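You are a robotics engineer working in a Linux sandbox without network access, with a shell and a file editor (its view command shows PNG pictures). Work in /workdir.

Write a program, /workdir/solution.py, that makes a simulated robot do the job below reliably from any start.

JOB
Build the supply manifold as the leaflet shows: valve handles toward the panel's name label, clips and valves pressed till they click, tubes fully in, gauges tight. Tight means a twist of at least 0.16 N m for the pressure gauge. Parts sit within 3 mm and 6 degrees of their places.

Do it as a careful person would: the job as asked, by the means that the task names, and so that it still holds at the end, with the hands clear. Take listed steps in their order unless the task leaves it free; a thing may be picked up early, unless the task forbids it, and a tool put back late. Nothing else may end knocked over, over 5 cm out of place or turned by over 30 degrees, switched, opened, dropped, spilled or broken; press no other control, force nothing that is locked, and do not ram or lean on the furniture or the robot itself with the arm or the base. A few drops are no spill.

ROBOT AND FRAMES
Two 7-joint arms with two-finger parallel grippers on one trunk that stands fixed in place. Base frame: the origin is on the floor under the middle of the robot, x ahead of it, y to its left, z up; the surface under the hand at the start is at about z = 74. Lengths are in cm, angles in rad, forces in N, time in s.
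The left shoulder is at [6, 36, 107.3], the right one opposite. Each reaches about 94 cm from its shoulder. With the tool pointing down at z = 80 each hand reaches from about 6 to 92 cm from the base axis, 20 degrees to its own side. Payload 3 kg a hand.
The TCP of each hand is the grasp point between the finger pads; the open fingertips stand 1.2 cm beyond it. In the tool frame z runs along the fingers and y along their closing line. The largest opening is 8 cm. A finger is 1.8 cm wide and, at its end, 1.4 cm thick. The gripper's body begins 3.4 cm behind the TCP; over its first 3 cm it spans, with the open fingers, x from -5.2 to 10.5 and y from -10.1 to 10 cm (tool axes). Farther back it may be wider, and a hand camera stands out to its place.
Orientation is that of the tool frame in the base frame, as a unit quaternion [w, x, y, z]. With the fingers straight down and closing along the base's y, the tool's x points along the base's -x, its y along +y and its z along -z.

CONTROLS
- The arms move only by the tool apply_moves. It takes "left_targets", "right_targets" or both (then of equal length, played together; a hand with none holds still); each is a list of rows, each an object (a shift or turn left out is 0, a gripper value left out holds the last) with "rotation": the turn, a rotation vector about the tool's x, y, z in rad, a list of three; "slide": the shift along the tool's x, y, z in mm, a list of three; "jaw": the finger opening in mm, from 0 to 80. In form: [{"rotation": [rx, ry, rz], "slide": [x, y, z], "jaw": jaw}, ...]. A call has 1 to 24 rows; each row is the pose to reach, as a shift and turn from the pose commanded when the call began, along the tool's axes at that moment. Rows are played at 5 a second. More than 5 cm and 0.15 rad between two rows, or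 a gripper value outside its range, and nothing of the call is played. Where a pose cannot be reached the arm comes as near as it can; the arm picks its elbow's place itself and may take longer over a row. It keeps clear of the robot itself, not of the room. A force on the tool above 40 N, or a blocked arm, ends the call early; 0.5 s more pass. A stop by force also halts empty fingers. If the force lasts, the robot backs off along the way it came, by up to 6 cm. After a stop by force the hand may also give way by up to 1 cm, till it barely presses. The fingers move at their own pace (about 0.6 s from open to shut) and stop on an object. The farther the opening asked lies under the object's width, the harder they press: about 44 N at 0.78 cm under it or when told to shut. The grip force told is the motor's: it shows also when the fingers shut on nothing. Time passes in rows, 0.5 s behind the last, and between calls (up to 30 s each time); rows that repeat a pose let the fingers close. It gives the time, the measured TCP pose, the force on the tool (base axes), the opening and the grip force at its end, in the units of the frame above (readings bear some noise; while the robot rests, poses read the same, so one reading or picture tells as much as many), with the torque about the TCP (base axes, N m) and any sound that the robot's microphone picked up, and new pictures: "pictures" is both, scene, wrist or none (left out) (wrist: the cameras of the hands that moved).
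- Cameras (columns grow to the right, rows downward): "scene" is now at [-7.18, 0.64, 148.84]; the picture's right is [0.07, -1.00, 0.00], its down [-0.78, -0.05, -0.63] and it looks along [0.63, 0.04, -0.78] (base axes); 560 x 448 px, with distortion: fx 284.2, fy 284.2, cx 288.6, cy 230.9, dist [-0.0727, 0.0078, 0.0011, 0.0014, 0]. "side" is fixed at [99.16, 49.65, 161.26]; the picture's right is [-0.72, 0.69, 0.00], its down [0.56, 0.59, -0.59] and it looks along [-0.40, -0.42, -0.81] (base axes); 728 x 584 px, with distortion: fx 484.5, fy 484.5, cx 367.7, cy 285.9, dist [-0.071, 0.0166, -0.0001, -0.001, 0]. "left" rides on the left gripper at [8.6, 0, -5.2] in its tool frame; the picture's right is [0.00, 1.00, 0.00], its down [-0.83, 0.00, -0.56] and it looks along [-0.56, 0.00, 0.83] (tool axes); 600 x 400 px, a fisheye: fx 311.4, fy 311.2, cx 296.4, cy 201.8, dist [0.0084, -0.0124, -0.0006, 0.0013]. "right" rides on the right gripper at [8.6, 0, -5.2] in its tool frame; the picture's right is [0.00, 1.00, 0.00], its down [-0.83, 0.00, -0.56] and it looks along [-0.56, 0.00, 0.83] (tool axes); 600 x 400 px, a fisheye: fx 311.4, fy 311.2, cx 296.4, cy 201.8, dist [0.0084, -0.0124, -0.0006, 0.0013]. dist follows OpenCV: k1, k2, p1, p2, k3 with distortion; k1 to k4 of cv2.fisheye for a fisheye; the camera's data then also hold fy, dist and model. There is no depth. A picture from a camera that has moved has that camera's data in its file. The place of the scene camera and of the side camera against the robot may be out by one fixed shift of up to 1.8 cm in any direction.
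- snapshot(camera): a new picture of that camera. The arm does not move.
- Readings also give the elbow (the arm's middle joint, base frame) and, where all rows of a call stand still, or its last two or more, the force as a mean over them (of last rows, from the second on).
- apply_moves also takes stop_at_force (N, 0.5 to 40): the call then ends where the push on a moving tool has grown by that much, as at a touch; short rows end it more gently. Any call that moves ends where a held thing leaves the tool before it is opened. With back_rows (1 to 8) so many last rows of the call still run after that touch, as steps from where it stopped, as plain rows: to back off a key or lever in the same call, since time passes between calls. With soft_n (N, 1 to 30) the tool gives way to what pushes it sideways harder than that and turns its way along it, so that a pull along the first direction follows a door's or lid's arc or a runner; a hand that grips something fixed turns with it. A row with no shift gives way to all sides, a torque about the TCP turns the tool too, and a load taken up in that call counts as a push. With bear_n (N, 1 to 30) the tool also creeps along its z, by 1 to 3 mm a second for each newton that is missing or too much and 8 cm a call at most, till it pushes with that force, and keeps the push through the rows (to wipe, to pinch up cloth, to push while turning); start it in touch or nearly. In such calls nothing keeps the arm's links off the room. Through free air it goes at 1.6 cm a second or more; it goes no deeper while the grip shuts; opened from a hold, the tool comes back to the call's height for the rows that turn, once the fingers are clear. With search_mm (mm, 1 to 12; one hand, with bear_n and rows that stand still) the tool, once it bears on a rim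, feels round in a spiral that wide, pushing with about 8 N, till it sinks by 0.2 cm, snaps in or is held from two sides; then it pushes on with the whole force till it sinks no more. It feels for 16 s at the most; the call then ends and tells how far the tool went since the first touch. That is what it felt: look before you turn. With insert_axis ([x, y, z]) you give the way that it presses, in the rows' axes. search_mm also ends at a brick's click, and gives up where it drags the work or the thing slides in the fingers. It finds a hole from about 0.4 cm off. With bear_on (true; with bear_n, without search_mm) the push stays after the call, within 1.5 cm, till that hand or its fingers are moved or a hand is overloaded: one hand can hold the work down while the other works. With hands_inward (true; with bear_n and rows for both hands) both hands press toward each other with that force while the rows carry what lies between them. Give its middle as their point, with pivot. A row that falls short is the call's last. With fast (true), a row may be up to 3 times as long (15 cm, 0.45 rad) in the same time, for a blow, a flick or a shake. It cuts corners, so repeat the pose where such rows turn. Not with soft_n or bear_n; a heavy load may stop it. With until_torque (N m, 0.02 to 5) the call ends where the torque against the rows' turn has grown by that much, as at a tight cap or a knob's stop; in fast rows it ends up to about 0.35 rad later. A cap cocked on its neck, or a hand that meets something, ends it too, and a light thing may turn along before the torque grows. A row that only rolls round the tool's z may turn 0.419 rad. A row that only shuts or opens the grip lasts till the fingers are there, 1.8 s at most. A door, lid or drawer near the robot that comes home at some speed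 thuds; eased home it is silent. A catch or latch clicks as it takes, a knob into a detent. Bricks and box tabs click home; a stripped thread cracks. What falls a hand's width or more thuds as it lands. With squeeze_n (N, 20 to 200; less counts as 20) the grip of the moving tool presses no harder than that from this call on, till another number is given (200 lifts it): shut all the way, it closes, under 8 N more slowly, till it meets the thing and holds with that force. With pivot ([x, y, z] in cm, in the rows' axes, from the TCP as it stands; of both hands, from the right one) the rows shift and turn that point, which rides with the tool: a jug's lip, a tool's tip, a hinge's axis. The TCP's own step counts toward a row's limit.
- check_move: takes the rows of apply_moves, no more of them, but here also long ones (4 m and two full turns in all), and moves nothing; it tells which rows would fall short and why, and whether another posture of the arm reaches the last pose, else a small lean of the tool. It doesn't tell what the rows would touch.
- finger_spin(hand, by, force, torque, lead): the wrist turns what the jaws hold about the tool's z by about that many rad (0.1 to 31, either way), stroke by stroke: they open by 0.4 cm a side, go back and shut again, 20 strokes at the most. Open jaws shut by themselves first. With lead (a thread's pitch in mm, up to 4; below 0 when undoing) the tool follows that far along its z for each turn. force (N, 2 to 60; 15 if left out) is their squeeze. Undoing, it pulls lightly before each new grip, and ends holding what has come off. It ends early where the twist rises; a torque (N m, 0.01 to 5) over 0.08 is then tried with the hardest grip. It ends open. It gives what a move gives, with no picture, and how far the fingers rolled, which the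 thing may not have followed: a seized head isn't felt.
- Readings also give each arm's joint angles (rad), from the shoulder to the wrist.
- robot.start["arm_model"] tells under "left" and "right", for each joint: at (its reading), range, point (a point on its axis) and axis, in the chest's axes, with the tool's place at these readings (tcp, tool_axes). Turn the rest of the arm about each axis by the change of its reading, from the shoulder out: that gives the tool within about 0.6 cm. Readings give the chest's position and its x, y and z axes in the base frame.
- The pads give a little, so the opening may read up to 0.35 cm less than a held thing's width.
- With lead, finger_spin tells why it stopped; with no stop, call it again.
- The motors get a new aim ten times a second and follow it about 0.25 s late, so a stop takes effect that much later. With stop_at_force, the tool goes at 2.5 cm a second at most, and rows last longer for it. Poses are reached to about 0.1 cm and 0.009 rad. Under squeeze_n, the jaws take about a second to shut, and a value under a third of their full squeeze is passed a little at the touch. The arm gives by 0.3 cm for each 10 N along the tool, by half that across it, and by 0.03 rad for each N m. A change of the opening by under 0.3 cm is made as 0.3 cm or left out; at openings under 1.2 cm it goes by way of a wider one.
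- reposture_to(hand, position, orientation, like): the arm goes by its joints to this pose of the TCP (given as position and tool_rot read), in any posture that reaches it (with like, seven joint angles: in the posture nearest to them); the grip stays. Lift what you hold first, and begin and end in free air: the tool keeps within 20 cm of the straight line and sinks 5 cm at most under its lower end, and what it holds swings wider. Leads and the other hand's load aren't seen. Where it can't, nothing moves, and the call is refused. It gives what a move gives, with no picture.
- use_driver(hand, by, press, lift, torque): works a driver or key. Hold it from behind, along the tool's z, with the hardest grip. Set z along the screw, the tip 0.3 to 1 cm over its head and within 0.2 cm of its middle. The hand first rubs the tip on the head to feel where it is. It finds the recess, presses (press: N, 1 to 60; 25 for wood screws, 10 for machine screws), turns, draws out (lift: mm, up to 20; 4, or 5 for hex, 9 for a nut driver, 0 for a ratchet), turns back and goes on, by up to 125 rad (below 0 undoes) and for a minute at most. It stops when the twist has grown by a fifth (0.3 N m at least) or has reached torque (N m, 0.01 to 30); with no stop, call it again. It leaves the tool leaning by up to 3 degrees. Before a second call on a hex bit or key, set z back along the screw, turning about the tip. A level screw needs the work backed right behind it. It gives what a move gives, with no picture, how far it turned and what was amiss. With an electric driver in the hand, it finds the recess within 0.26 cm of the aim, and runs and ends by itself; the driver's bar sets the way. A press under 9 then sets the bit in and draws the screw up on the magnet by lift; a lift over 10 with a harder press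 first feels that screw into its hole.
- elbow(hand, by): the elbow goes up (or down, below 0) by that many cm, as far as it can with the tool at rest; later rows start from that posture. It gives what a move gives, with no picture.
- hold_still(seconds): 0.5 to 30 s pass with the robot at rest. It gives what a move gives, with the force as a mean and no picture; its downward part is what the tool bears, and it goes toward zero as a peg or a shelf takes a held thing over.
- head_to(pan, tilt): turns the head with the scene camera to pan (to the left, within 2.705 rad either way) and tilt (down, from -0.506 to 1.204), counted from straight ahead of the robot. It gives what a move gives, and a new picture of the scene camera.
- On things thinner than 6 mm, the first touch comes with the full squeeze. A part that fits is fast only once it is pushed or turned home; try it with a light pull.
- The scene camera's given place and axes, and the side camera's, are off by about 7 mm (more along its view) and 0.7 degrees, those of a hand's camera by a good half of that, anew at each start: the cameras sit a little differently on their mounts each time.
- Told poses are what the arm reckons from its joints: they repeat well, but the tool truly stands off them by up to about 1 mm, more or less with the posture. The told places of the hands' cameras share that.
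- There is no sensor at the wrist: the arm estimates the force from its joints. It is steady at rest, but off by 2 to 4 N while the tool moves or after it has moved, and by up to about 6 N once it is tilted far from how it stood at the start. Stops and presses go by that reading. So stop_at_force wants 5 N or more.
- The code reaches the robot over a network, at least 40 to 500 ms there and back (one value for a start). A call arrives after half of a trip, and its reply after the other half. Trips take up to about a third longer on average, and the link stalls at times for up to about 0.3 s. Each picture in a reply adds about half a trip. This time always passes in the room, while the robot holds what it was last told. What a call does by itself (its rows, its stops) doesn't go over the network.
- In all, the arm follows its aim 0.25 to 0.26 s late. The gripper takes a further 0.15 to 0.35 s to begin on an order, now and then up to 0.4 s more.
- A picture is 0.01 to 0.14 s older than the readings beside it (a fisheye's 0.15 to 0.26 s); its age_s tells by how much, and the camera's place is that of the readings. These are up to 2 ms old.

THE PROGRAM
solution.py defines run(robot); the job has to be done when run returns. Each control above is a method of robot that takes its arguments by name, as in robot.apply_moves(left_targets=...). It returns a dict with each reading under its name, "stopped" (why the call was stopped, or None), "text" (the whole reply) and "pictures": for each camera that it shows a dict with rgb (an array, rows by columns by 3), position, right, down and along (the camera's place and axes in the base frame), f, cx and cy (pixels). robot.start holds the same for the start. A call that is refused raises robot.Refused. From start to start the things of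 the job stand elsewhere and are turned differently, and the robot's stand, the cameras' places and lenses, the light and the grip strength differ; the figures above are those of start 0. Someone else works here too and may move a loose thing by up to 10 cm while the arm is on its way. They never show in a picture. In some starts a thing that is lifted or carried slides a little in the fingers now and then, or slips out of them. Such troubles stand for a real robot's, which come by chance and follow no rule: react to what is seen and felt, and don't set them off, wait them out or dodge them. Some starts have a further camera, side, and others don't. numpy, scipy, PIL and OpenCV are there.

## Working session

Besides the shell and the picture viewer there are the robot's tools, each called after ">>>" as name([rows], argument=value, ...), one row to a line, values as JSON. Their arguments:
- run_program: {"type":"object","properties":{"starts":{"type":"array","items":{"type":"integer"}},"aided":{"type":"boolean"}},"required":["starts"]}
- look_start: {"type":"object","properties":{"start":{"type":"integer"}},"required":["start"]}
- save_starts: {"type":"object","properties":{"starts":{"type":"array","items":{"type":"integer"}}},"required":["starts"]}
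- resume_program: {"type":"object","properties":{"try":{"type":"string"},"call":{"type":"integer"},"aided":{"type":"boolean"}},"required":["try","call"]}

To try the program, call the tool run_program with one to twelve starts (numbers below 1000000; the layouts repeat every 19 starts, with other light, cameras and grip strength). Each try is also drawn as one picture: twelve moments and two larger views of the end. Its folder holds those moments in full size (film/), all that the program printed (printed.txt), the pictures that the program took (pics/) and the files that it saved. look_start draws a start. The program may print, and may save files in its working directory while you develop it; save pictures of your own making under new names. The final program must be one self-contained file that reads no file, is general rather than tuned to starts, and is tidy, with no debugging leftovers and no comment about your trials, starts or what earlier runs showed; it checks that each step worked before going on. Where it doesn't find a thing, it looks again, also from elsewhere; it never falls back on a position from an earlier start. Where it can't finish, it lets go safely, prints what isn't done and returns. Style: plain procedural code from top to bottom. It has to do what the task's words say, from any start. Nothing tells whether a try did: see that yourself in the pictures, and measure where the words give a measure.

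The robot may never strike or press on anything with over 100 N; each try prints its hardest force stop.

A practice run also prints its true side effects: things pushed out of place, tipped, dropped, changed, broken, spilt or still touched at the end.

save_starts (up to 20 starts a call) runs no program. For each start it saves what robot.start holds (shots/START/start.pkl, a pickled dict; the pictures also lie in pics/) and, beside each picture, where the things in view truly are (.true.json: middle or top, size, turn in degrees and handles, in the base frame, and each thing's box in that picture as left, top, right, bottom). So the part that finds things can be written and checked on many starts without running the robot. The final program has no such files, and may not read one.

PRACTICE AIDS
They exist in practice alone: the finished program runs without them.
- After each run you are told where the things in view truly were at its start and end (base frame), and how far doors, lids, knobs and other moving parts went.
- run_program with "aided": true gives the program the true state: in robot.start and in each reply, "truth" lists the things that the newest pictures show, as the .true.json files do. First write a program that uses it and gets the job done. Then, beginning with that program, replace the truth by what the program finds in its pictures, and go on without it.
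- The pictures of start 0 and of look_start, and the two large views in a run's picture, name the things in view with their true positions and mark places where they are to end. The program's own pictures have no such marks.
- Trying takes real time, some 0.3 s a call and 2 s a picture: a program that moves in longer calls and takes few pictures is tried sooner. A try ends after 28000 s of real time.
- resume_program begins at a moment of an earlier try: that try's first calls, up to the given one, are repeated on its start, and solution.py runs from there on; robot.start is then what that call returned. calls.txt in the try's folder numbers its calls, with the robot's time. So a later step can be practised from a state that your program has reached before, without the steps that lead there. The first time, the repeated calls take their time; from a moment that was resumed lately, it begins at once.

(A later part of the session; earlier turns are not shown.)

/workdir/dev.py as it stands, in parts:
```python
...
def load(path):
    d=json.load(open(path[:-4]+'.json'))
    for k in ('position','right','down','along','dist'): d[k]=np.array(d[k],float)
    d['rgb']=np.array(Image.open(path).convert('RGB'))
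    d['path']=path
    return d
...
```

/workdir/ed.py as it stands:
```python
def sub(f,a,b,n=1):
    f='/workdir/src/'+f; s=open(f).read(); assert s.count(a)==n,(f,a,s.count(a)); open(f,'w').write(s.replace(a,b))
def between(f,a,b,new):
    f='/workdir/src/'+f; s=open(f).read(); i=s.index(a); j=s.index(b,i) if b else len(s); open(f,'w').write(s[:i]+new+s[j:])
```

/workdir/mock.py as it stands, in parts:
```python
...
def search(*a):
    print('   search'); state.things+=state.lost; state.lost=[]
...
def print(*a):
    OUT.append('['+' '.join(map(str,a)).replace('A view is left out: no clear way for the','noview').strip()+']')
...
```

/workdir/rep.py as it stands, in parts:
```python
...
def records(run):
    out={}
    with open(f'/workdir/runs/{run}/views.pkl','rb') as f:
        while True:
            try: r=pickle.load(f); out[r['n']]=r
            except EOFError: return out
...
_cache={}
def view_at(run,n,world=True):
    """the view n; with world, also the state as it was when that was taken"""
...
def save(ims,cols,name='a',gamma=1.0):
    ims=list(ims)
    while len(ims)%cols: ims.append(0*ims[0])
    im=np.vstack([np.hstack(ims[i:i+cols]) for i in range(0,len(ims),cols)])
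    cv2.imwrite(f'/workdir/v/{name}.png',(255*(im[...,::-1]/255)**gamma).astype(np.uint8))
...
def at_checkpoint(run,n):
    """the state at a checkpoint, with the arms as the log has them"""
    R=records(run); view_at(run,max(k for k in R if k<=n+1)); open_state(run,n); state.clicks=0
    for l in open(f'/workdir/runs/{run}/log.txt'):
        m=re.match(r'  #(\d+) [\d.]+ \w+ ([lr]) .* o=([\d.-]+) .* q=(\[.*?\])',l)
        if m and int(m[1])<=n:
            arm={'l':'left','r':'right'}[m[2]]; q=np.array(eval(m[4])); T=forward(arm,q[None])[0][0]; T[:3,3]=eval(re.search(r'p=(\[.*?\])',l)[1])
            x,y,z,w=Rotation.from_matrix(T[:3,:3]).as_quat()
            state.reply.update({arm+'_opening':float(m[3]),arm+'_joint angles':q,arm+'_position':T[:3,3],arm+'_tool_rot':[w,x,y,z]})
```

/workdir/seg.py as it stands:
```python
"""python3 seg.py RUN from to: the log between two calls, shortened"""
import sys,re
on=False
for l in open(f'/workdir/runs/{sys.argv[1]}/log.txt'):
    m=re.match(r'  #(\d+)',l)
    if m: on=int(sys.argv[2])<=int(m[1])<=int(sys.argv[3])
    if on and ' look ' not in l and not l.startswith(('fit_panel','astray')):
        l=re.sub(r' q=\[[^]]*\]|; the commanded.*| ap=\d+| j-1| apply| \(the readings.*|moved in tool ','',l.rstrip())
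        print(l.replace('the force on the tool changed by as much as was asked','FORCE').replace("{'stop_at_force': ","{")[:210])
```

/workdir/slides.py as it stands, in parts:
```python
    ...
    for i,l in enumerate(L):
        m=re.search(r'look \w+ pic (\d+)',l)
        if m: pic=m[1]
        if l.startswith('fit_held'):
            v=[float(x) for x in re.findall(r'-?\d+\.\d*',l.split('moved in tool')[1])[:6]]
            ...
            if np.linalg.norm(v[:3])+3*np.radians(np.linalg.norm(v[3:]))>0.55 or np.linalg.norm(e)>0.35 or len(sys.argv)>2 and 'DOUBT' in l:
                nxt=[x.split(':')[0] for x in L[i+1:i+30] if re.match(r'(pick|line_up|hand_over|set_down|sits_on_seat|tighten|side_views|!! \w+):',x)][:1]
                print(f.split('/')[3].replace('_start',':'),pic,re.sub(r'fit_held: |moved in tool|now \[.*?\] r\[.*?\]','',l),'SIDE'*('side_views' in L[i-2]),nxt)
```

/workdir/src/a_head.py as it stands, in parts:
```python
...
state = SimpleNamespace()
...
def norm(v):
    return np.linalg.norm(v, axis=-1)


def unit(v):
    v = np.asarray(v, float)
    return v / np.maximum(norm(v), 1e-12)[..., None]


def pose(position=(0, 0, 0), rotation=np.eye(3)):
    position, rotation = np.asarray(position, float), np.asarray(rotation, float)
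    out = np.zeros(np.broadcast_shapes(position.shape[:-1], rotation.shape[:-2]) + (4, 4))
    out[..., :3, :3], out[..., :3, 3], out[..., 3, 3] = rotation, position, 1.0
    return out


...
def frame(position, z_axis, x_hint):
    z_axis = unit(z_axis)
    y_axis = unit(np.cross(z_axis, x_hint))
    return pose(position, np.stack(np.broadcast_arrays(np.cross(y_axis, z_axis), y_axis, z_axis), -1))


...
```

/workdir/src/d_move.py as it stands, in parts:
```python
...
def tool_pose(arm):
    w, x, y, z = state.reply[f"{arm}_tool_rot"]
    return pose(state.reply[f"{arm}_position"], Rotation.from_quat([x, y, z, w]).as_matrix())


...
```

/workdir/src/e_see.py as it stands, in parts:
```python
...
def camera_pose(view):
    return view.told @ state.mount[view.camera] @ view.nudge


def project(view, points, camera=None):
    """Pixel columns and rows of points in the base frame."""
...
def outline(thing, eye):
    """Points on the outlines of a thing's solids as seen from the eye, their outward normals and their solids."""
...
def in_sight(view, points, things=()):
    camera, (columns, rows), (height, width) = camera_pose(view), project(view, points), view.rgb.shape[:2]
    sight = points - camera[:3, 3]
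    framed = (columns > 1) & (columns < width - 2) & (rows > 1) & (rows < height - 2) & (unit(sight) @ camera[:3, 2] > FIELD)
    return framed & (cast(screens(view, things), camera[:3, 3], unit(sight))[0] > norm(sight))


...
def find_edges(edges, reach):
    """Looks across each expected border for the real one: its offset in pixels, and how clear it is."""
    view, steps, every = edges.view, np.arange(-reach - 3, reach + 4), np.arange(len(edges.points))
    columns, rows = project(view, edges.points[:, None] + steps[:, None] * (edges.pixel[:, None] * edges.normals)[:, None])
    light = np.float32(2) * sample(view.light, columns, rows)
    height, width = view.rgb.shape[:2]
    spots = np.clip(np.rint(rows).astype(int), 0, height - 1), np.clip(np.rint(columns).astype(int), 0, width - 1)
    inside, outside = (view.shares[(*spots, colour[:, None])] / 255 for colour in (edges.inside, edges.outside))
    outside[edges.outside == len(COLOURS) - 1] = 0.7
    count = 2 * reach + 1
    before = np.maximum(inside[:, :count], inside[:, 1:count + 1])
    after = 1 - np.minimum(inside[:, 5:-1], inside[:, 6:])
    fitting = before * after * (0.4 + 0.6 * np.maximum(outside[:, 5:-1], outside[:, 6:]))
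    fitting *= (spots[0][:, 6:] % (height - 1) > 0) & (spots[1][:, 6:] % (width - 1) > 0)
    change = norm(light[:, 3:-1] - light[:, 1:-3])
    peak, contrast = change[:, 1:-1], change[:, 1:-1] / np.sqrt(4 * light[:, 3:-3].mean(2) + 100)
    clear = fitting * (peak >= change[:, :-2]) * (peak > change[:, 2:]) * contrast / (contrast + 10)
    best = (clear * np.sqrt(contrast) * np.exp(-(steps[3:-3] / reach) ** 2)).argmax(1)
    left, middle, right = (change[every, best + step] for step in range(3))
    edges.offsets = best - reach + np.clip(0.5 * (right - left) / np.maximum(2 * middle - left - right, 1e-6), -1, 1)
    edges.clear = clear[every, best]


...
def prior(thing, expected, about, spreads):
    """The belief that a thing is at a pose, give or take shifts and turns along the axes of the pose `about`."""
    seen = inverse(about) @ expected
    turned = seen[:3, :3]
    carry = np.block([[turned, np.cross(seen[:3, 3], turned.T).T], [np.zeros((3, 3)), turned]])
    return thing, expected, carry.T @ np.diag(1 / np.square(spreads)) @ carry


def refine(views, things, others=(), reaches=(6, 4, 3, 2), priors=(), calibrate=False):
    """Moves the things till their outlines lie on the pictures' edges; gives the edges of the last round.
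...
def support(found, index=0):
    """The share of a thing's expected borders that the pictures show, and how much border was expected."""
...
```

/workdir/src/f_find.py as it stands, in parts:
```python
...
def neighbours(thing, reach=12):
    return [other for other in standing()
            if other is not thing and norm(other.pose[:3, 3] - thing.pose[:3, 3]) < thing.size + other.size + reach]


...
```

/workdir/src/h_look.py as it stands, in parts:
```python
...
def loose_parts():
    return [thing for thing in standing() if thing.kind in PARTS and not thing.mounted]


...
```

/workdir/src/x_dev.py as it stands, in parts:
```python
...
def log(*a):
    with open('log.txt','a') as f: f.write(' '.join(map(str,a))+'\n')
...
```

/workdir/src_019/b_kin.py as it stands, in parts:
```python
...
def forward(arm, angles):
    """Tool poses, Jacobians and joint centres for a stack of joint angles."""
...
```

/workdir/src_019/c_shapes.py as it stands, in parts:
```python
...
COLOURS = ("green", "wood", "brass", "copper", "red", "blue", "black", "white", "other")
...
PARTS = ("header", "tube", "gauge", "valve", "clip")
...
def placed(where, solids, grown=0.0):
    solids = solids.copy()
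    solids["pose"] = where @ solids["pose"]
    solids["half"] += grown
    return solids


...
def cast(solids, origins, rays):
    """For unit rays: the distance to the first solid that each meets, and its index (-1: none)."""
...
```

```bash
cd /workdir && export OMP_NUM_THREADS=1 OPENBLAS_NUM_THREADS=1 && cp -r src src_020 && python3 - <<'E'
from ed import *
sub('src/e_see.py','''    edges.clear = clear[every, best]
''','''    edges.clear, edges.filled = clear[every, best], inside[:, max(reach - 2, 0):reach + 2].max(1)
''')
E
cat > t34.py <<'E'
from rep import *
import sys,os
out=[]
for d in sorted(glob.glob('/workdir/runs/0[12][90]_start*')):
    run=os.path.basename(d)
    if not os.path.exists(d+'/views.pkl') or not glob.glob(d+'/state*'): continue
    R=records(run); _c=__import__('rep')._cache; _c.clear()
    L=open(d+'/log.txt').read().split('\n'); pic=None
    for i,l in enumerate(L):
        m=re.search(r'look \w+ pic (\d+)',l)
        if m: pic=int(m[1])
        if l.startswith('fit_held') and pic in R and R[pic]['arm'] in R[pic]['holds'] and (float(l.split()[3])<0.62 or 'DOUBT' in l or np.random.rand()<0.03) and 'side_views' not in L[i-2]:
            v=view_at(run,pic); arm=v.camera; hold=state.holds[arm]; th=hold.thing; tool=tool_pose(arm)
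            found=refine([v],[th],neighbours(th,25),(12,9,7,5,4,4),[prior(th,th.pose,tool,[0.12, 0.04, 0.06, 0.02, 0.05, 0.02])])
            if not found: continue
            e=found[0]; g=(e.worth*(e.filled<0.4)).sum()/e.worth.sum(); s,b=support(found)
            if s<0.55: print(run[-3:],pic,f'{s:.2f}/{b:.0f} gains {g:.2f}',re.sub(r'fit_held: |moved in tool|now \[.*?\] r\[.*?\]|dyaw \S+| z \S+','',l)[:120],flush=True)
            else: out.append((th.kind,g))
for k in PARTS: print(k,np.round(np.percentile([g for kk,g in out if kk==k],[50,90,100]),2))
E
timeout 550 python3 t34.py
```

```text
Traceback (most recent call last):
  File "<stdin>", line 2, in <module>
  File "/workdir/ed.py", line 2, in sub
    f='/workdir/src/'+f; s=open(f).read(); assert s.count(a)==n,(f,a,s.count(a)); open(f,'w').write(s.replace(a,b))
                           ~~~~^^^
FileNotFoundError: [Errno 2] No such file or directory: '/workdir/src/src/e_see.py'
Traceback (most recent call last):
  File "/workdir/t34.py", line 16, in <module>
    e=found[0]; g=(e.worth*(e.filled<0.4)).sum()/e.worth.sum(); s,b=support(found)
                            ^^^^^^^^
AttributeError: 'types.SimpleNamespace' object has no attribute 'filled'
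```

```bash
cd /workdir && export OMP_NUM_THREADS=1 OPENBLAS_NUM_THREADS=1 && python3 - <<'E'
from ed import *
sub('e_see.py','''    edges.clear = clear[every, best]
''','''    edges.clear, edges.filled = clear[every, best], inside[:, max(reach - 2, 0):reach + 2].max(1)
''')
E
timeout 570 python3 t34.py | head -70
```

```text
380 188 0.52/46 gains 0.00 clip sup 0.52  [-0.14  0.   -0.05] r[ 0.4 -0.4  0.6]  T?
381 128 0.22/104 gains 0.65 header sup 0.67  [0.09 0.02 0.22] r[  0.6 -20.6 -11.7]  DOUBT T[err [ 0.05  0.05 -0.06]  tilt 21/20
382 208 0.51/50 gains 0.00 clip sup 0.58  [ 1.13 -0.09 -0.1 ] r[ -3.9 -40.2  -1.6]  DOUBT T?
382 722 0.53/41 gains 0.17 tube sup 0.55  [-0.23  0.01  1.23] r[0.3 2.  0.3]  DOUBT T[err [ 0.2   0.01 -0.68]  tilt 2/1
383 363 0.49/51 gains 0.35 tube sup 0.62  [-0.5   0.07  2.25] r[-0.8 -0.7  1.7]  DOUBT T[err [ 0.03  0.04 -0.14]  tilt 1/0
383 807 0.46/54 gains 0.44 tube sup 0.45  [-0.06  0.01  0.02] r[-0.   0.5 -0. ]  DOUBT T[err [-0.14  0.06 -0.01]  tilt 0/0
384 265 0.53/98 gains 0.28 gauge sup 0.54  [ 0.08 -0.    0.04] r[ 0.3 -0.6 -0.9]  T[err [ 0.06 -0.03 -0.14]  tilt 90/90
384 682 0.51/51 gains 0.53 tube sup 0.53  [ 0.03 -0.02 -0.03] r[ 0.1 -0.1 -0. ]  T[err [ 0.01  0.03 -0.05]  tilt 0/0
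384 759 0.48/33 gains 0.36 tube sup 0.52  [-0.03  0.02 -0.01] r[ 0.  -0.2  0. ]  T[err [-0.05  0.03 -0.01]  tilt 1/0
387 98 0.51/39 gains 0.36 header sup 0.51  [ 0.11 -0.03  0.1 ] r[1.1 1.3 0.3]  T[err [-0.06 -0.04  0.13]  tilt 1/0
387 102 0.50/40 gains 0.40 header sup 0.50  [ 0.03  0.01 -0.03] r[-0.2 -1.1 -0.4]  T[err [ 0.16 -0.08  0.14]  tilt 1/1
387 104 0.51/41 gains 0.39 header sup 0.59  [0.75 0.03 0.02] r[1.  0.5 0.3]  DOUBT T[err [0.95 0.03 0.1 ]  tilt 1/1
387 608 0.54/33 gains 0.42 tube sup 0.66  [-0.14 -0.02 -0.47] r[-0.5 -5.1 -0. ]  DOUBT T[err [-0.5   0.05  0.66]  tilt 4/0
387 779 0.54/57 gains 0.24 valve sup 0.54  [0.09 0.07 0.03] r[ 1.2 -1.1  0.4]  T[err [0.12 0.07 0.02]  tilt 59/60
387 874 0.47/49 gains 0.45 tube sup 0.47  [-0.02 -0.04  0.03] r[ 0.2  0.3 -0. ]  T[err [-0.04 -0.09 -0.04]  tilt 1/0
391 209 0.34/45 gains 0.00 clip sup 0.34  [-0.08  0.   -0.02] r[ 0.2  0.  -0.1]  DOUBT T?
391 218 0.48/45 gains 0.00 clip sup 0.48  [ 0.05 -0.    0.02] r[-0.   0.6 -0.3]  T?
391 298 0.55/71 gains 0.38 gauge sup 0.55  [ 0.01  0.05 -0.01] r[ 0.   0.2 -0. ]  T?
391 385 0.54/41 gains 0.24 valve sup 0.54  [ 0.05 -0.    0.07] r[ 0.3 -6.3 -0.1]  DOUBT T[err [-0.23 -0.02 -0.16]  tilt 55/62
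381 194 0.32/55 gains 0.00 clip sup 0.31  [ 0.06 -0.04 -0.05] r[0.2 1.  0.1]  DOUBT T?
381 201 0.36/55 gains 0.00 clip sup 0.36  [-0.01 -0.   -0.01] r[-0.1 -1.2  0.2]  DOUBT T?
381 216 0.29/48 gains 0.00 clip sup 0.29  [ 0.2  -0.09 -0.23] r[0.4 6.3 0.6]  DOUBT T?
381 313 0.52/47 gains 0.00 clip sup 0.52  [ 0.02  0.01 -0.01] r[ 0.  -0.7 -0. ]  T?
386 689 0.53/37 gains 0.30 tube sup 0.55  [-0.29  0.09  1.12] r[0.2 4.4 0. ]  DOUBT T[err [-0.33  0.05 -0.13]  tilt 5/0
388 161 0.12/40 gains 0.81 tube sup 0.25  [-0.  0. -0.] r[ 0. -0. -0.]  DOUBT T[err [-0.07  0.07 -0.02]  tilt 0/0
388 219 0.37/45 gains 0.00 clip sup 0.37  [-0.06 -0.09 -1.75] r[ 0.5 10.9  2.6]  DOUBT T?
390 208 0.55/14 gains 0.06 clip sup 0.61  [-0.18 -0.01  0.37] r[ 0.9 -3.1  0.4]  T?
390 211 0.47/20 gains 0.00 clip sup 0.58  [ 0.29  0.   -0.34] r[-0.7  4.4 -0.6]  T?
390 230 0.35/57 gains 0.00 clip sup 0.35  [ 0.24  0.12 -0.09] r[-0.9  2.6 -0.7]  DOUBT T?
390 237 0.41/63 gains 0.08 clip sup 0.42  [ 0.26  0.16 -0.06] r[ 2.2  7.4 -2.7]  DOUBT T?
390 244 0.25/63 gains 0.16 clip sup 0.30  [-0.06 -0.08 -0.12] r[  0.9 -23.9   4.7]  DOUBT T?
390 600 0.46/49 gains 0.18 valve sup 0.46  [-0.03 -0.    0.03] r[-2.2  4.3 -1.2]  T[err [0.19 0.01 0.08]  tilt 95/90
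392 143 0.54/56 gains 0.07 clip sup 0.55  [0.25 0.   0.04] r[ -0.1 -12.3   0.1]  DOUBT T[err [0.07 0.07 0.11]  tilt 12/1
392 158 0.44/35 gains 0.00 clip sup 0.45  [ 0.01  0.   -0.01] r[ 0.4 -1.9  0.3]  DOUBT T[err [-0.05  0.07 -0.04]  tilt 2/0
392 225 0.52/49 gains 0.43 clip sup 0.66  [-1.23  0.    2.19] r[ 0.3 89.4  0.5]  DOUBT T?
392 772 0.40/51 gains 0.47 tube sup 0.41  [ 0.08  0.02 -0.04] r[0.4 0.4 0.2]  DOUBT T[err [ 0.01  0.   -0.07]  tilt 0/1
393 152 0.55/48 gains 0.00 clip sup 0.49  [0.24 0.   0.  ] r[-0.2 -7.1 -0.5]  T?
393 233 0.49/60 gains 0.23 gauge sup 0.49  [-0.01 -0.01  0.15] r[-0.6  0.1  0.2]  T[err [ 0.15  0.05 -0.15]  tilt 179/180
394 88 0.55/67 gains 0.18 header sup 0.57  [0.01 0.01 0.01] r[-0.2 -0.1 -0.2]  T[err [ 0.01 -0.04 -0.1 ]  tilt 0/1
395 85 0.50/79 gains 0.32 header sup 0.58  [-0.33 -0.02 -0.05] r[ 0.9 -1.2 -0.3]  T[err [-0.2   0.04 -0.02]  tilt 1/1
395 135 0.54/45 gains 0.00 clip sup 0.54  [-0.04 -0.   -0.01] r[ 0.2 -0.3  0.5]  T?
397 303 0.53/39 gains 0.00 clip sup 0.56  [-0.01 -0.   -0.01] r[-0.3 -0.7  0.4]  T[err [-0.01  0.02  0.12]  tilt 1/177
397 348 0.51/38 gains 0.00 clip sup 0.51  [ 0.01  0.   -0.1 ] r[ 0.1 -2.6 -0. ]  T[err [-0.03  0.1  -0.09]  tilt 2/0
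398 128 0.39/47 gains 0.00 clip sup 0.39  [-0.03 -0.01  0.03] r[ 0.3 -0.3  0.3]  DOUBT T?
398 136 0.42/47 gains 0.00 clip sup 0.42  [ 0.01 -0.   -0.  ] r[ 0.2 -0.3 -0.1]  DOUBT T?
398 145 0.51/47 gains 0.00 clip sup 0.50  [ 0.12 -0.02 -0.06] r[  0.5 -11.    0.7]  DOUBT T?
398 155 0.35/57 gains 0.00 clip sup 0.35  [-0.05 -0.   -0.02] r[-1.1  0.7  0.9]  DOUBT T?
398 159 0.36/49 gains 0.02 clip sup 0.35  [ 0.21  0.08 -0.14] r[-0.5  5.5  0.1]  DOUBT T?
398 221 0.34/45 gains 0.00 clip sup 0.34  [0.04 0.02 0.03] r[-0.4 -0.9 -0.3]  DOUBT T[err [ 0.04 -0.07  0.01]  tilt 1/1
398 240 0.49/38 gains 0.00 clip sup 0.47  [ 0.63 -0.03  0.19] r[ -0.1 -38.8   0.1]  DOUBT T[err [ 0.12 -0.08  0.01]  tilt 38/0
header [0.17 0.24 0.28]
tube [0.   0.23 0.41]
gauge [0.34 0.37 0.38]
valve [0.18 0.29 0.34]
clip [0.   0.   0.16]
```

```bash
cd /workdir && export OMP_NUM_THREADS=1 OPENBLAS_NUM_THREADS=1 && cat > held.py <<'E'
"""python3 held.py RUN:pic ... -> v/a.png : crops round the held part, with the outline expected before the fit"""
from rep import *
import sys
ims=[]
for a in sys.argv[1:]:
    run,n=a.split(':'); run=run[:3]+'_start'+run[4:]; v=view_at(run,int(n)); im=(v.rgb*state.gain[v.camera]).clip(0,255).astype(np.uint8)
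    th=next(iter(state.holds.values())).thing if state.holds else min(loose_parts(),key=lambda t:norm(t.pose[:3,3]-tool_pose(v.camera)[:3,3]))
    c,r=project(v,th.pose[None,:3,3]); x,y=int(np.clip(c[0],0,599)),int(np.clip(r[0],0,399))
    im=cv2.resize(np.pad(im,((120,120),(120,120),(0,0)))[y:y+240,x:x+240],None,fx=2,fy=2,interpolation=cv2.INTER_CUBIC)
    for cc,rr in zip(*project(v,outline(th,camera_pose(v)[:3,3])[0])): cv2.circle(im,(int((cc-x+120)*2),int((rr-y+120)*2)),1,(0,255,0),-1)
    cv2.putText(im,a,(5,15),0,0.5,(255,255,0)); ims.append(im)
save(ims,min(len(ims),3),gamma=0.7)
E
python3 seg.py 020_start392 214 232 | grep -v "^  #" ; python3 held.py 020_392:220 020_392:225 020_388:161 020_390:230 020_398:155 020_398:221
```

```text
sits_on_seat: True sup 0.90/57 off [-0.04 -0.01  0.02] r[-0.  -0.5 -0.4] T? panel T[err [0.   0.08 0.01] dyaw -0 tilt 0/0 z 77.4]
mount: DONE clip off seat [0. 0. 0.] r[0. 0. 0.] in panel [-12.2   -3.8    6.33] r[0. 0. 0.] t=351.6
== checkpoint 215
plan_step: 0.5s cost 8.4 clip at [ 58.34 -41.42  74.89] r[-70.5 -68.5 -70.5] right w5.80 grasp [ 1.41  0.   -0.35] r[-90.   -0.  155.9] lean 30 way ('[-0.   0.   0.7] r[-127.3  127.3   -0. ]', 2.6) mounting Tru
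fit_held: clip sup 0.66 [-1.23  0.    2.19] r[ 0.3 89.4  0.5] now [ 58.38 -41.35  78.61] r[-134.  -119.6   -0.9] DOUBT T?
pick: DONE
handover right [67.63 12.94 97.06] r[-77.7  10.3  41.7] take [-0.   0.   0.7] r[-127.3  127.3   -0. ] 1.8000000000000005 3.0472834
fit_held: clip sup 0.72 [ 0.06 -0.03  0.04] r[-0.2  0.2 -0. ] now [67.59 12.93 97.14] r[-77.3  10.1  41.8] T?
```

View /workdir/v/a.png

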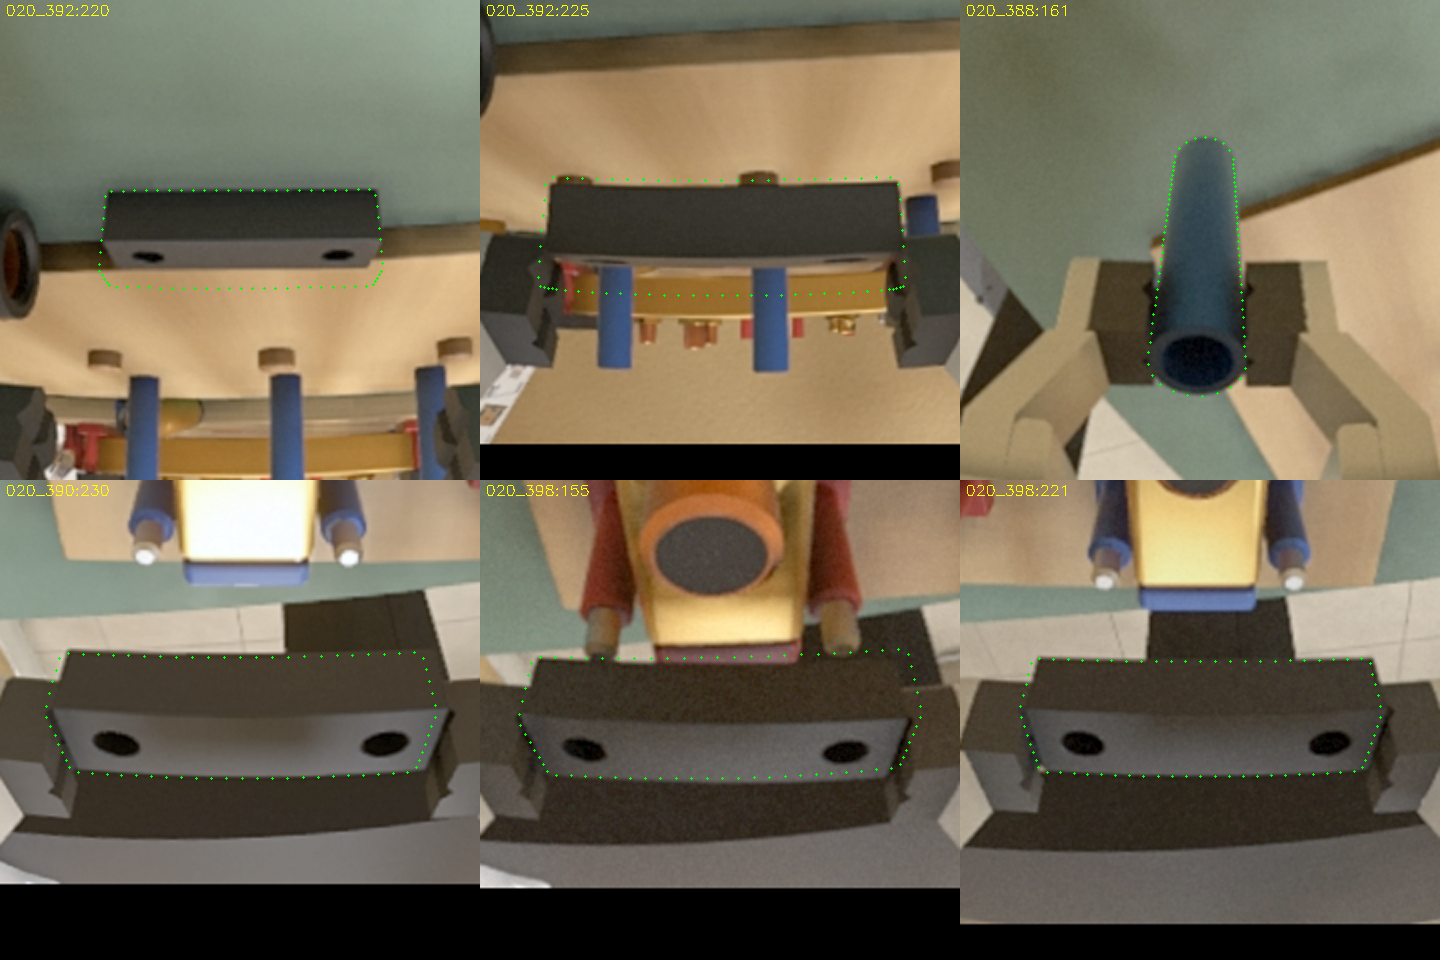

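```bash
cd /workdir && export OMP_NUM_THREADS=1 OPENBLAS_NUM_THREADS=1 && cat > t35.py <<'E'
from rep import *
import rep
for a in '019_383:807 019_384:682 019_384:759 019_387:874 020_392:772 020_388:161 019_387:608 019_387:102 019_391:298'.split():
    run,n=a.split(':'); run=run[:3]+'_start'+run[4:]; rep._cache.clear(); v=view_at(run,int(n)); th=state.holds[v.camera].thing
    im=cv2.GaussianBlur((v.rgb*state.gain[v.camera]).astype(np.float32),(0,0),0.7); eye=camera_pose(v)[:3,3]
    P,N,O=outline(th,eye); P=P-N*3*norm(P-eye)[:,None]/311; ok=in_sight(v,P,[th]); solids=placed(th.pose,th.solids); first=cast(solids,eye,unit(P-eye))[1]; ok&=first==O
    c,r=(np.rint(x[ok]).astype(int) for x in project(v,P)); col=im[r,c]; want=th.solids['colour'][O[ok]]; sh=v.shares[r,c]; bad=sh[np.arange(len(r)),want]<100
    for w in set(want[bad]):
        b=bad&(want==w); q=col[b][np.argsort(col[b].sum(1))]
        print(a,th.kind,COLOURS[w],b.sum(),(want==w).sum(),[tuple(map(int,x.mean(0))) for x in np.array_split(q,min(3,len(q)))],[COLOURS[i] for i in np.unique(sh[b].argmax(1))])
E
python3 t35.py
```

```text
019_383:807 tube blue 58 75 [(41, 42, 45), (84, 79, 76), (108, 93, 82)] ['green', 'wood', 'blue', 'black', 'white', 'other']
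019_384:682 tube blue 58 70 [(16, 19, 20), (56, 51, 45), (85, 68, 55)] ['wood', 'black', 'other']
019_384:759 tube blue 52 71 [(14, 13, 13), (32, 29, 26), (65, 51, 35)] ['brass', 'black', 'other']
019_387:874 tube blue 44 61 [(59, 57, 58), (83, 80, 76), (120, 109, 99)] ['green', 'wood', 'black', 'white']
020_392:772 tube blue 46 70 [(14, 17, 18), (34, 42, 43), (47, 62, 65)] ['green', 'black', 'other']
020_388:161 tube blue 69 70 [(24, 25, 24), (45, 54, 53), (56, 67, 65)] ['green', 'black']
019_387:608 tube red 19 57 [(30, 12, 8), (47, 33, 21), (76, 43, 14)] ['brass', 'copper', 'black', 'other']
019_387:102 header brass 12 36 [(93, 56, 20), (109, 84, 47), (145, 112, 73)] ['wood', 'copper']
019_387:102 header copper 12 17 [(100, 62, 25), (143, 106, 79), (183, 155, 122)] ['wood', 'brass', 'copper', 'white']
019_387:102 header black 7 7 [(96, 66, 28), (112, 78, 34), (169, 141, 105)] ['wood', 'brass', 'white']
019_391:298 gauge brass 1 18 [(70, 49, 20)] ['wood']
019_391:298 gauge black 1 63 [(95, 77, 55)] ['wood']
019_391:298 gauge white 45 45 [(110, 90, 62), (119, 98, 69), (124, 105, 78)] ['wood']
```

```bash
cd /workdir && python3 st.py '0[12][90]_start*' tube > a.txt; wc -l < a.txt; grep -c " S[0-9]" a.txt; grep " S[0-9]" a.txt | sed -E 's/ [0-9.]+\/-?[0-9]+//g' | cut -c1-150; python3 st.py '0[12][90]_start*' valve gauge header > b.txt; for k in valve gauge header; do echo $k $(grep -c $k b.txt) $(grep $k b.txt | grep -c " S[0-9]"); done; grep -o "err \[[^]]*\]" <(cut -d'|' -f1 a.txt) | tr -d 'er[]' | awk '{x+=$1*$1;y+=$2*$2;z+=$3*$3;mx+=$1;n++}END{print n,mx/n,sqrt(x/n),sqrt(y/n),sqrt(z/n)}'
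```

```text
85
20
380 #744 tube r err [-0.02  0.03  0.03]! S87.95/4 |  sup 0.81  [-0.   -0.02  0.  ] r[ 0.3 -1.5 -0. ]  T[err [0.02 0.03 0.05]  tilt z 88.0]
380 #777 tube r err [-0.07  0.11  0.02]! S87.81/7 |  sup 0.81  [-0.19  0.01 -0.07] r[-0.1 -0.7  0. ]  T[err [-0.23  0.09  0.15]  tilt z 88.0]
382 #725 tube r err [ 0.15  0.03 -0.53]! S88.53/4 |  sup 0.67  [ 0.09 -0.01 -0.03] r[0.4 0.4 0.1]  T[err [ 0.2   0.05 -0.52]  tilt z 88.0]
384 #495 tube l err [0.04 0.08 0.02]! S87.98/6 |  sup 0.92  [ 0.04 -0.01  0.05] r[-0.   0.8 -0. ]  T[err [0.09 0.02 0.08]  tilt z 88.0]
385 #457 tube l err [-0.12  0.07  0.02]! S87.94/5 |  sup 0.81  [ 0.05 -0.01  0.03] r[-0.4  1.8  0. ]  T[err [-0.05  0.03  0.09]  tilt z 88.0]
385 #766 tube l err [-0.11  0.09  0.05]! S87.92/6 |  sup 0.67  [-0.06 -0.   -0.06] r[ 0.8  0.6 -0. ]  T[err [-0.11  0.08  0.13]  tilt z 88.0]
387 #619 tube l err [-0.19 -0.04  0.48]! S70.46/8 |  sup 0.93  [-0.01  0.02  0.24] r[ 0.2  7.3 -0. ]  DOUBT T[err [-0.07 -0.01  0.97]  tilt z 89.2]
387 #651 tube l err [-0.07 -0.12  0.04]! S87.92/4 |  sup 0.57  [-0.03  0.   -0.08] r[-0.   1.8  0. ]  T[err [ 0.15 -0.08  0.67]  tilt z 88.0]
387 #884 tube r err [-0.15 -0.09  0.08]! S87.75/7 |  sup 0.85  [-0.04  0.03 -0.09] r[ 0.3 -0.6  0. ]  T[err [-0.24 -0.13  0.07]  tilt z 88.0]
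391 #480 tube l err [-0.08  0.18 -0.01]! S87.94/8 |  sup 0.91  [0.03 0.   0.01] r[0.1 0.9 0. ]  T[err [-0.04  0.12  0.08]  tilt z 88.0]
391 #743 tube r err [-0.07  0.02  0.02]! S87.78/8 |  sup 0.82  [-0.1  -0.02 -0.06] r[-0.5 -2.9 -0. ]  T[err [-0.25  0.03  0.18]  tilt z 88.0]
386 #698 tube l err [-0.18  0.09 -0.12]! S87.98/10 |  sup 0.70  [-0.05 -0.03 -0.01] r[0.3 2.2 0. ]  T[err [-0.15  0.06  0.03]  tilt z 88.0]
386 #725 tube l err [-0.13  0.08  0.02]! S87.85/9 |  sup 0.82  [-0.08  0.01 -0.01] r[-0.1 -1.2  0. ]  T[err [-0.17  0.05  0.05]  tilt z 88.0]
390 #552 tube r err [-0.03 -0.01  0.04]! S87.97/7 |  sup 0.83  [ 0.04  0.01 -0.01] r[-0.2  0.8  0. ]  T[err [-0.01 -0.04  0.02]  tilt z 88.0]
390 #778 tube l err [-0.04 -0.01 -0.04]! S87.95/5 |  sup 0.80  [-0.08 -0.05  0.  ] r[-0.9 -0.8  0.3]  T[err [-0.09 -0.01  0.08]  tilt z 88.0]
390 #815 tube l err [-0.18 -0.07  0.02]! S88.01/6 |  sup 0.81  [-0.05  0.02  0.02] r[-0.4 -2.3  0. ]  T[err [-0.27 -0.01  0.07]  tilt z 88.0]
392 #839 tube l err [-0.09 -0.05  0.01]! S87.86/8 |  sup 0.68  [-0.01 -0.    0.05] r[-0.5  2.4  0. ]  T[err [-0.05 -0.03  0.12]  tilt z 88.0]
393 #670 tube r err [-0.08  0.01  0.03]! S87.98/6 |  sup 0.82  [-0.01 -0.   -0.  ] r[-0.1 -3.4  0. ]  T[err [-0.25  0.05  0.02]  tilt z 88.0]
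393 #720 tube r err [-0.05  0.04 -0.07]! S88.00/8 |  sup 0.80  [ 0.01 -0.01 -0.  ] r[0.2 2.  0. ]  T[err [ 0.06 -0.    0.01]  tilt z 88.0]
396 #746 tube l err [-0.09  0.01  0.  ]! S87.81/8 |  sup 0.85  [ 0.05  0.01 -0.03] r[0.4 1.1 0. ]  T[err [0.05 0.04 0.03]  tilt z 88.0]
valve 84 8
gauge 32 7
header 40 5
85 -0.0351765 0.0849844 0.0628256 0.094452
```

```bash
cd /workdir && export OMP_NUM_THREADS=1 OPENBLAS_NUM_THREADS=1 && cat > t36.py <<'E'
from rep import *
import os,sys
res={}
for d in sorted(glob.glob(f'/workdir/runs/{sys.argv[1]}')):
    if not os.path.exists(d+'/log.txt'): continue
    L=open(d+'/log.txt').read().split('\n'); st=sorted(glob.glob(d+'/state*'))
    if not st: continue
    state.model=pickle.load(open(st[0],'rb'))['model']
    for i,l in enumerate(L):
        if l.startswith('line_up: DONE'):
            kind=[x for x in L[:i] if x.startswith('fit_held')][-1].split()[1]
            seq=[]
            for x in L[i+1:i+30]:
                if x.startswith('fit_held'): break
                if ' apply ' in x: seq.append(x)
            P=lambda x:np.array(eval(re.search(r'p=(\[.*?\])',x)[1])); arm={'l':'left','r':'right'}[seq[0].split()[3]]
            before=[x for x in L[:i] if f' apply {arm[0]} ' in x][-1]
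            T=forward(arm,np.array([eval(re.search(r'q=(\[.*?\])',seq[0])[1])]))[0][0]; F=frame((0,0,0),-Z,T[:3,0])[:3,:3]
            sp=[x for x in seq if 'search_mm' in x]
            res.setdefault(kind,[]).append((bool(sp),((P(sp[0] if sp else seq[0])-P(before))@F)[:2],(P(seq[0])-P(before))@F))
for k,v in res.items():
    print(k,'spiral',np.round([b for a,b,c in v if a],2).tolist()); q=np.array([b for a,b,c in v if not a]); print('   direct mean',q.mean(0).round(3),q.std(0).round(3))
E
python3 t36.py '0[12][90]_start*'
```

```text
header spiral [[0.04, -0.11], [0.04, -0.13], [0.71, -0.14], [-0.23, -0.15], [0.29, 0.11]]
   direct mean [-0.016  0.006] [0.045 0.032]
clip spiral [[-0.07, -0.19], [0.02, -0.04], [-0.02, -0.03], [0.34, -0.1], [0.0, -0.05], [-0.04, -0.04], [-0.13, 0.01], [0.05, -0.04], [-0.01, -0.07], [0.23, 0.2], [-0.07, 0.02], [-0.09, -0.03]]
   direct mean [-0.028 -0.002] [0.039 0.041]
gauge spiral [[0.11, 0.07], [0.1, -0.16], [-0.05, -0.16], [-0.09, 0.18], [-0.2, -0.2], [-0.08, -0.12], [-0.26, -0.14]]
   direct mean [-0.005 -0.006] [0.03  0.025]
valve spiral [[-0.1, 0.34], [0.07, 0.02], [-0.07, 0.25], [0.08, -0.1], [-0.06, -0.26], [-0.02, 0.02], [0.27, -0.09], [0.04, 0.02]]
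   direct mean [-0.02  -0.006] [0.051 0.03 ]
tube spiral [[-0.11, -0.04], [0.08, -0.07], [-0.01, 0.04], [0.0, 0.11], [-0.1, 0.02], [-0.1, -0.02], [-0.53, -0.13], [-0.21, -0.05], [-0.09, -0.09], [-0.16, -0.04], [0.0, -0.01], [-0.09, -0.02], [0.06, 0.0], [0.03, -0.02], [-0.02, 0.1], [-0.14, -0.03], [-0.26, -0.12], [-0.09, 0.01], [-0.19, -0.03], [-0.03, -0.06]]
   direct mean [-0.028  0.001] [0.037 0.033]
```

```bash
cd /workdir && ls && wc -l src/*.py && cat src/a_head.py
```

```text
G.json
a.txt
alldet.sh
allmock.sh
allplan.sh
b.txt
base.py
build.py
crop.py
det
det.py
dev.py
e.py
e1.py
e2.py
e3.py
e3b.py
e3lib.py
e4.py
e5.py
e6.py
ed.py
ev.py
fit.pkl
fitshape.py
held.py
kin_test.py
la.npy
labels.py
lb.npy
lib.py
mock.py
montage.py
mv.py
old_x_dev.py
pics
ps.txt
rep.py
runs
s9.pkl
seg.py
shots
slides.py
solution.py
src
src_016
src_018
src_019
src_020
st.py
start0
t.py
t1.py
t10.py
t11.py
t12.py
t13.py
t14.py
t15.py
t16.py
t17.py
t18.py
t19.py
t2.py
t20.py
t21.py
t22.py
t23.py
t24.py
t25.py
t26.py
t27.py
t28.py
t29.py
t3.py
t30.py
t31.py
t32.py
t33.py
t34.py
t35.py
t36.py
t4.py
t5.py
t6.py
t7.py
t8.py
t8b.py
t9.py
train.py
v
yaw.py
   114 src/a_head.py
    74 src/b_kin.py
   198 src/c_shapes.py
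   313 src/d_move.py
   290 src/e_see.py
   301 src/f_find.py
   303 src/g_grasp.py
   313 src/h_look.py
   449 src/i_work.py
   114 src/x_dev.py
  2469 total
"""Builds the supply manifold with two arms and their hand cameras.

Lengths are in cm and angles in rad. A pose is a 4 x 4 matrix; most helpers also take stacks of them.
"""
import functools
import itertools
import math
from types import SimpleNamespace

import cv2
import numpy as np
from scipy import ndimage, sparse
from scipy.linalg import block_diag
from scipy.spatial.distance import cdist
from scipy.spatial.transform import Rotation

ARMS = ("left", "right")
OTHER = {"left": "right", "right": "left"}
SIDE = {"left": 1.0, "right": -1.0}
X, Y, Z = np.eye(3)

state = SimpleNamespace()


class Setback(Exception):
    """A step did not work out; the caller may look again and retry it."""


def among(thing, things):
    return any(thing is other for other in things)


# ---------------------------------------------------------------- poses

def norm(v):
    return np.linalg.norm(v, axis=-1)


def unit(v):
    v = np.asarray(v, float)
    return v / np.maximum(norm(v), 1e-12)[..., None]


def pose(position=(0, 0, 0), rotation=np.eye(3)):
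    position, rotation = np.asarray(position, float), np.asarray(rotation, float)
    out = np.zeros(np.broadcast_shapes(position.shape[:-1], rotation.shape[:-2]) + (4, 4))
    out[..., :3, :3], out[..., :3, 3], out[..., 3, 3] = rotation, position, 1.0
    return out


def shift(x=0.0, y=0.0, z=0.0):
    return pose(np.stack(np.broadcast_arrays(x, y, z), -1))


def spin(vector):
    """The pose that turns by a rotation vector."""
    vector = np.asarray(vector, float)
    matrix = Rotation.from_rotvec(vector.reshape(-1, 3)).as_matrix()
    return pose(rotation=matrix.reshape(vector.shape + (3,)))


def turn(axis, angle):
    return spin(np.asarray(angle, float)[..., None] * axis)


def turn_vector(poses):
    vector = Rotation.from_matrix(poses[..., :3, :3].reshape(-1, 3, 3)).as_rotvec()
    return vector.reshape(poses.shape[:-2] + (3,))


def inverse(poses):
    back = np.swapaxes(poses[..., :3, :3], -1, -2)
    return pose(-(back @ poses[..., :3, 3:])[..., 0], back)


def place(poses, points):
    """Points (n, 3) carried by a pose, or by each of a stack of poses."""
    return np.asarray(points, float) @ np.swapaxes(poses[..., :3, :3], -1, -2) + poses[..., None, :3, 3]


def frame(position, z_axis, x_hint):
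    z_axis = unit(z_axis)
    y_axis = unit(np.cross(z_axis, x_hint))
    return pose(position, np.stack(np.broadcast_arrays(np.cross(y_axis, z_axis), y_axis, z_axis), -1))


def moved(poses, offset):
    """Poses shifted along the base's axes."""
    return pose(poses[..., :3, 3] + offset, poses[..., :3, :3])


def gap(first, second):
    """Distance and angle between poses."""
    step = inverse(first) @ second
    return norm(step[..., :3, 3]), norm(turn_vector(step))


def blend(first, second, shares):
    step = inverse(first) @ second
    shares = np.asarray(shares, float)[:, None]
    return first @ moved(spin(shares * turn_vector(step)), shares * step[:3, 3])


def combinations(*choices):
    """All products of one pose from each stack, in order."""
    out = np.eye(4)[None]
    for stack in choices:
        out = (out[:, None] @ np.reshape(stack, (1, -1, 4, 4))).reshape(-1, 4, 4)
    return out


DOWN = turn(Y, math.pi)
```

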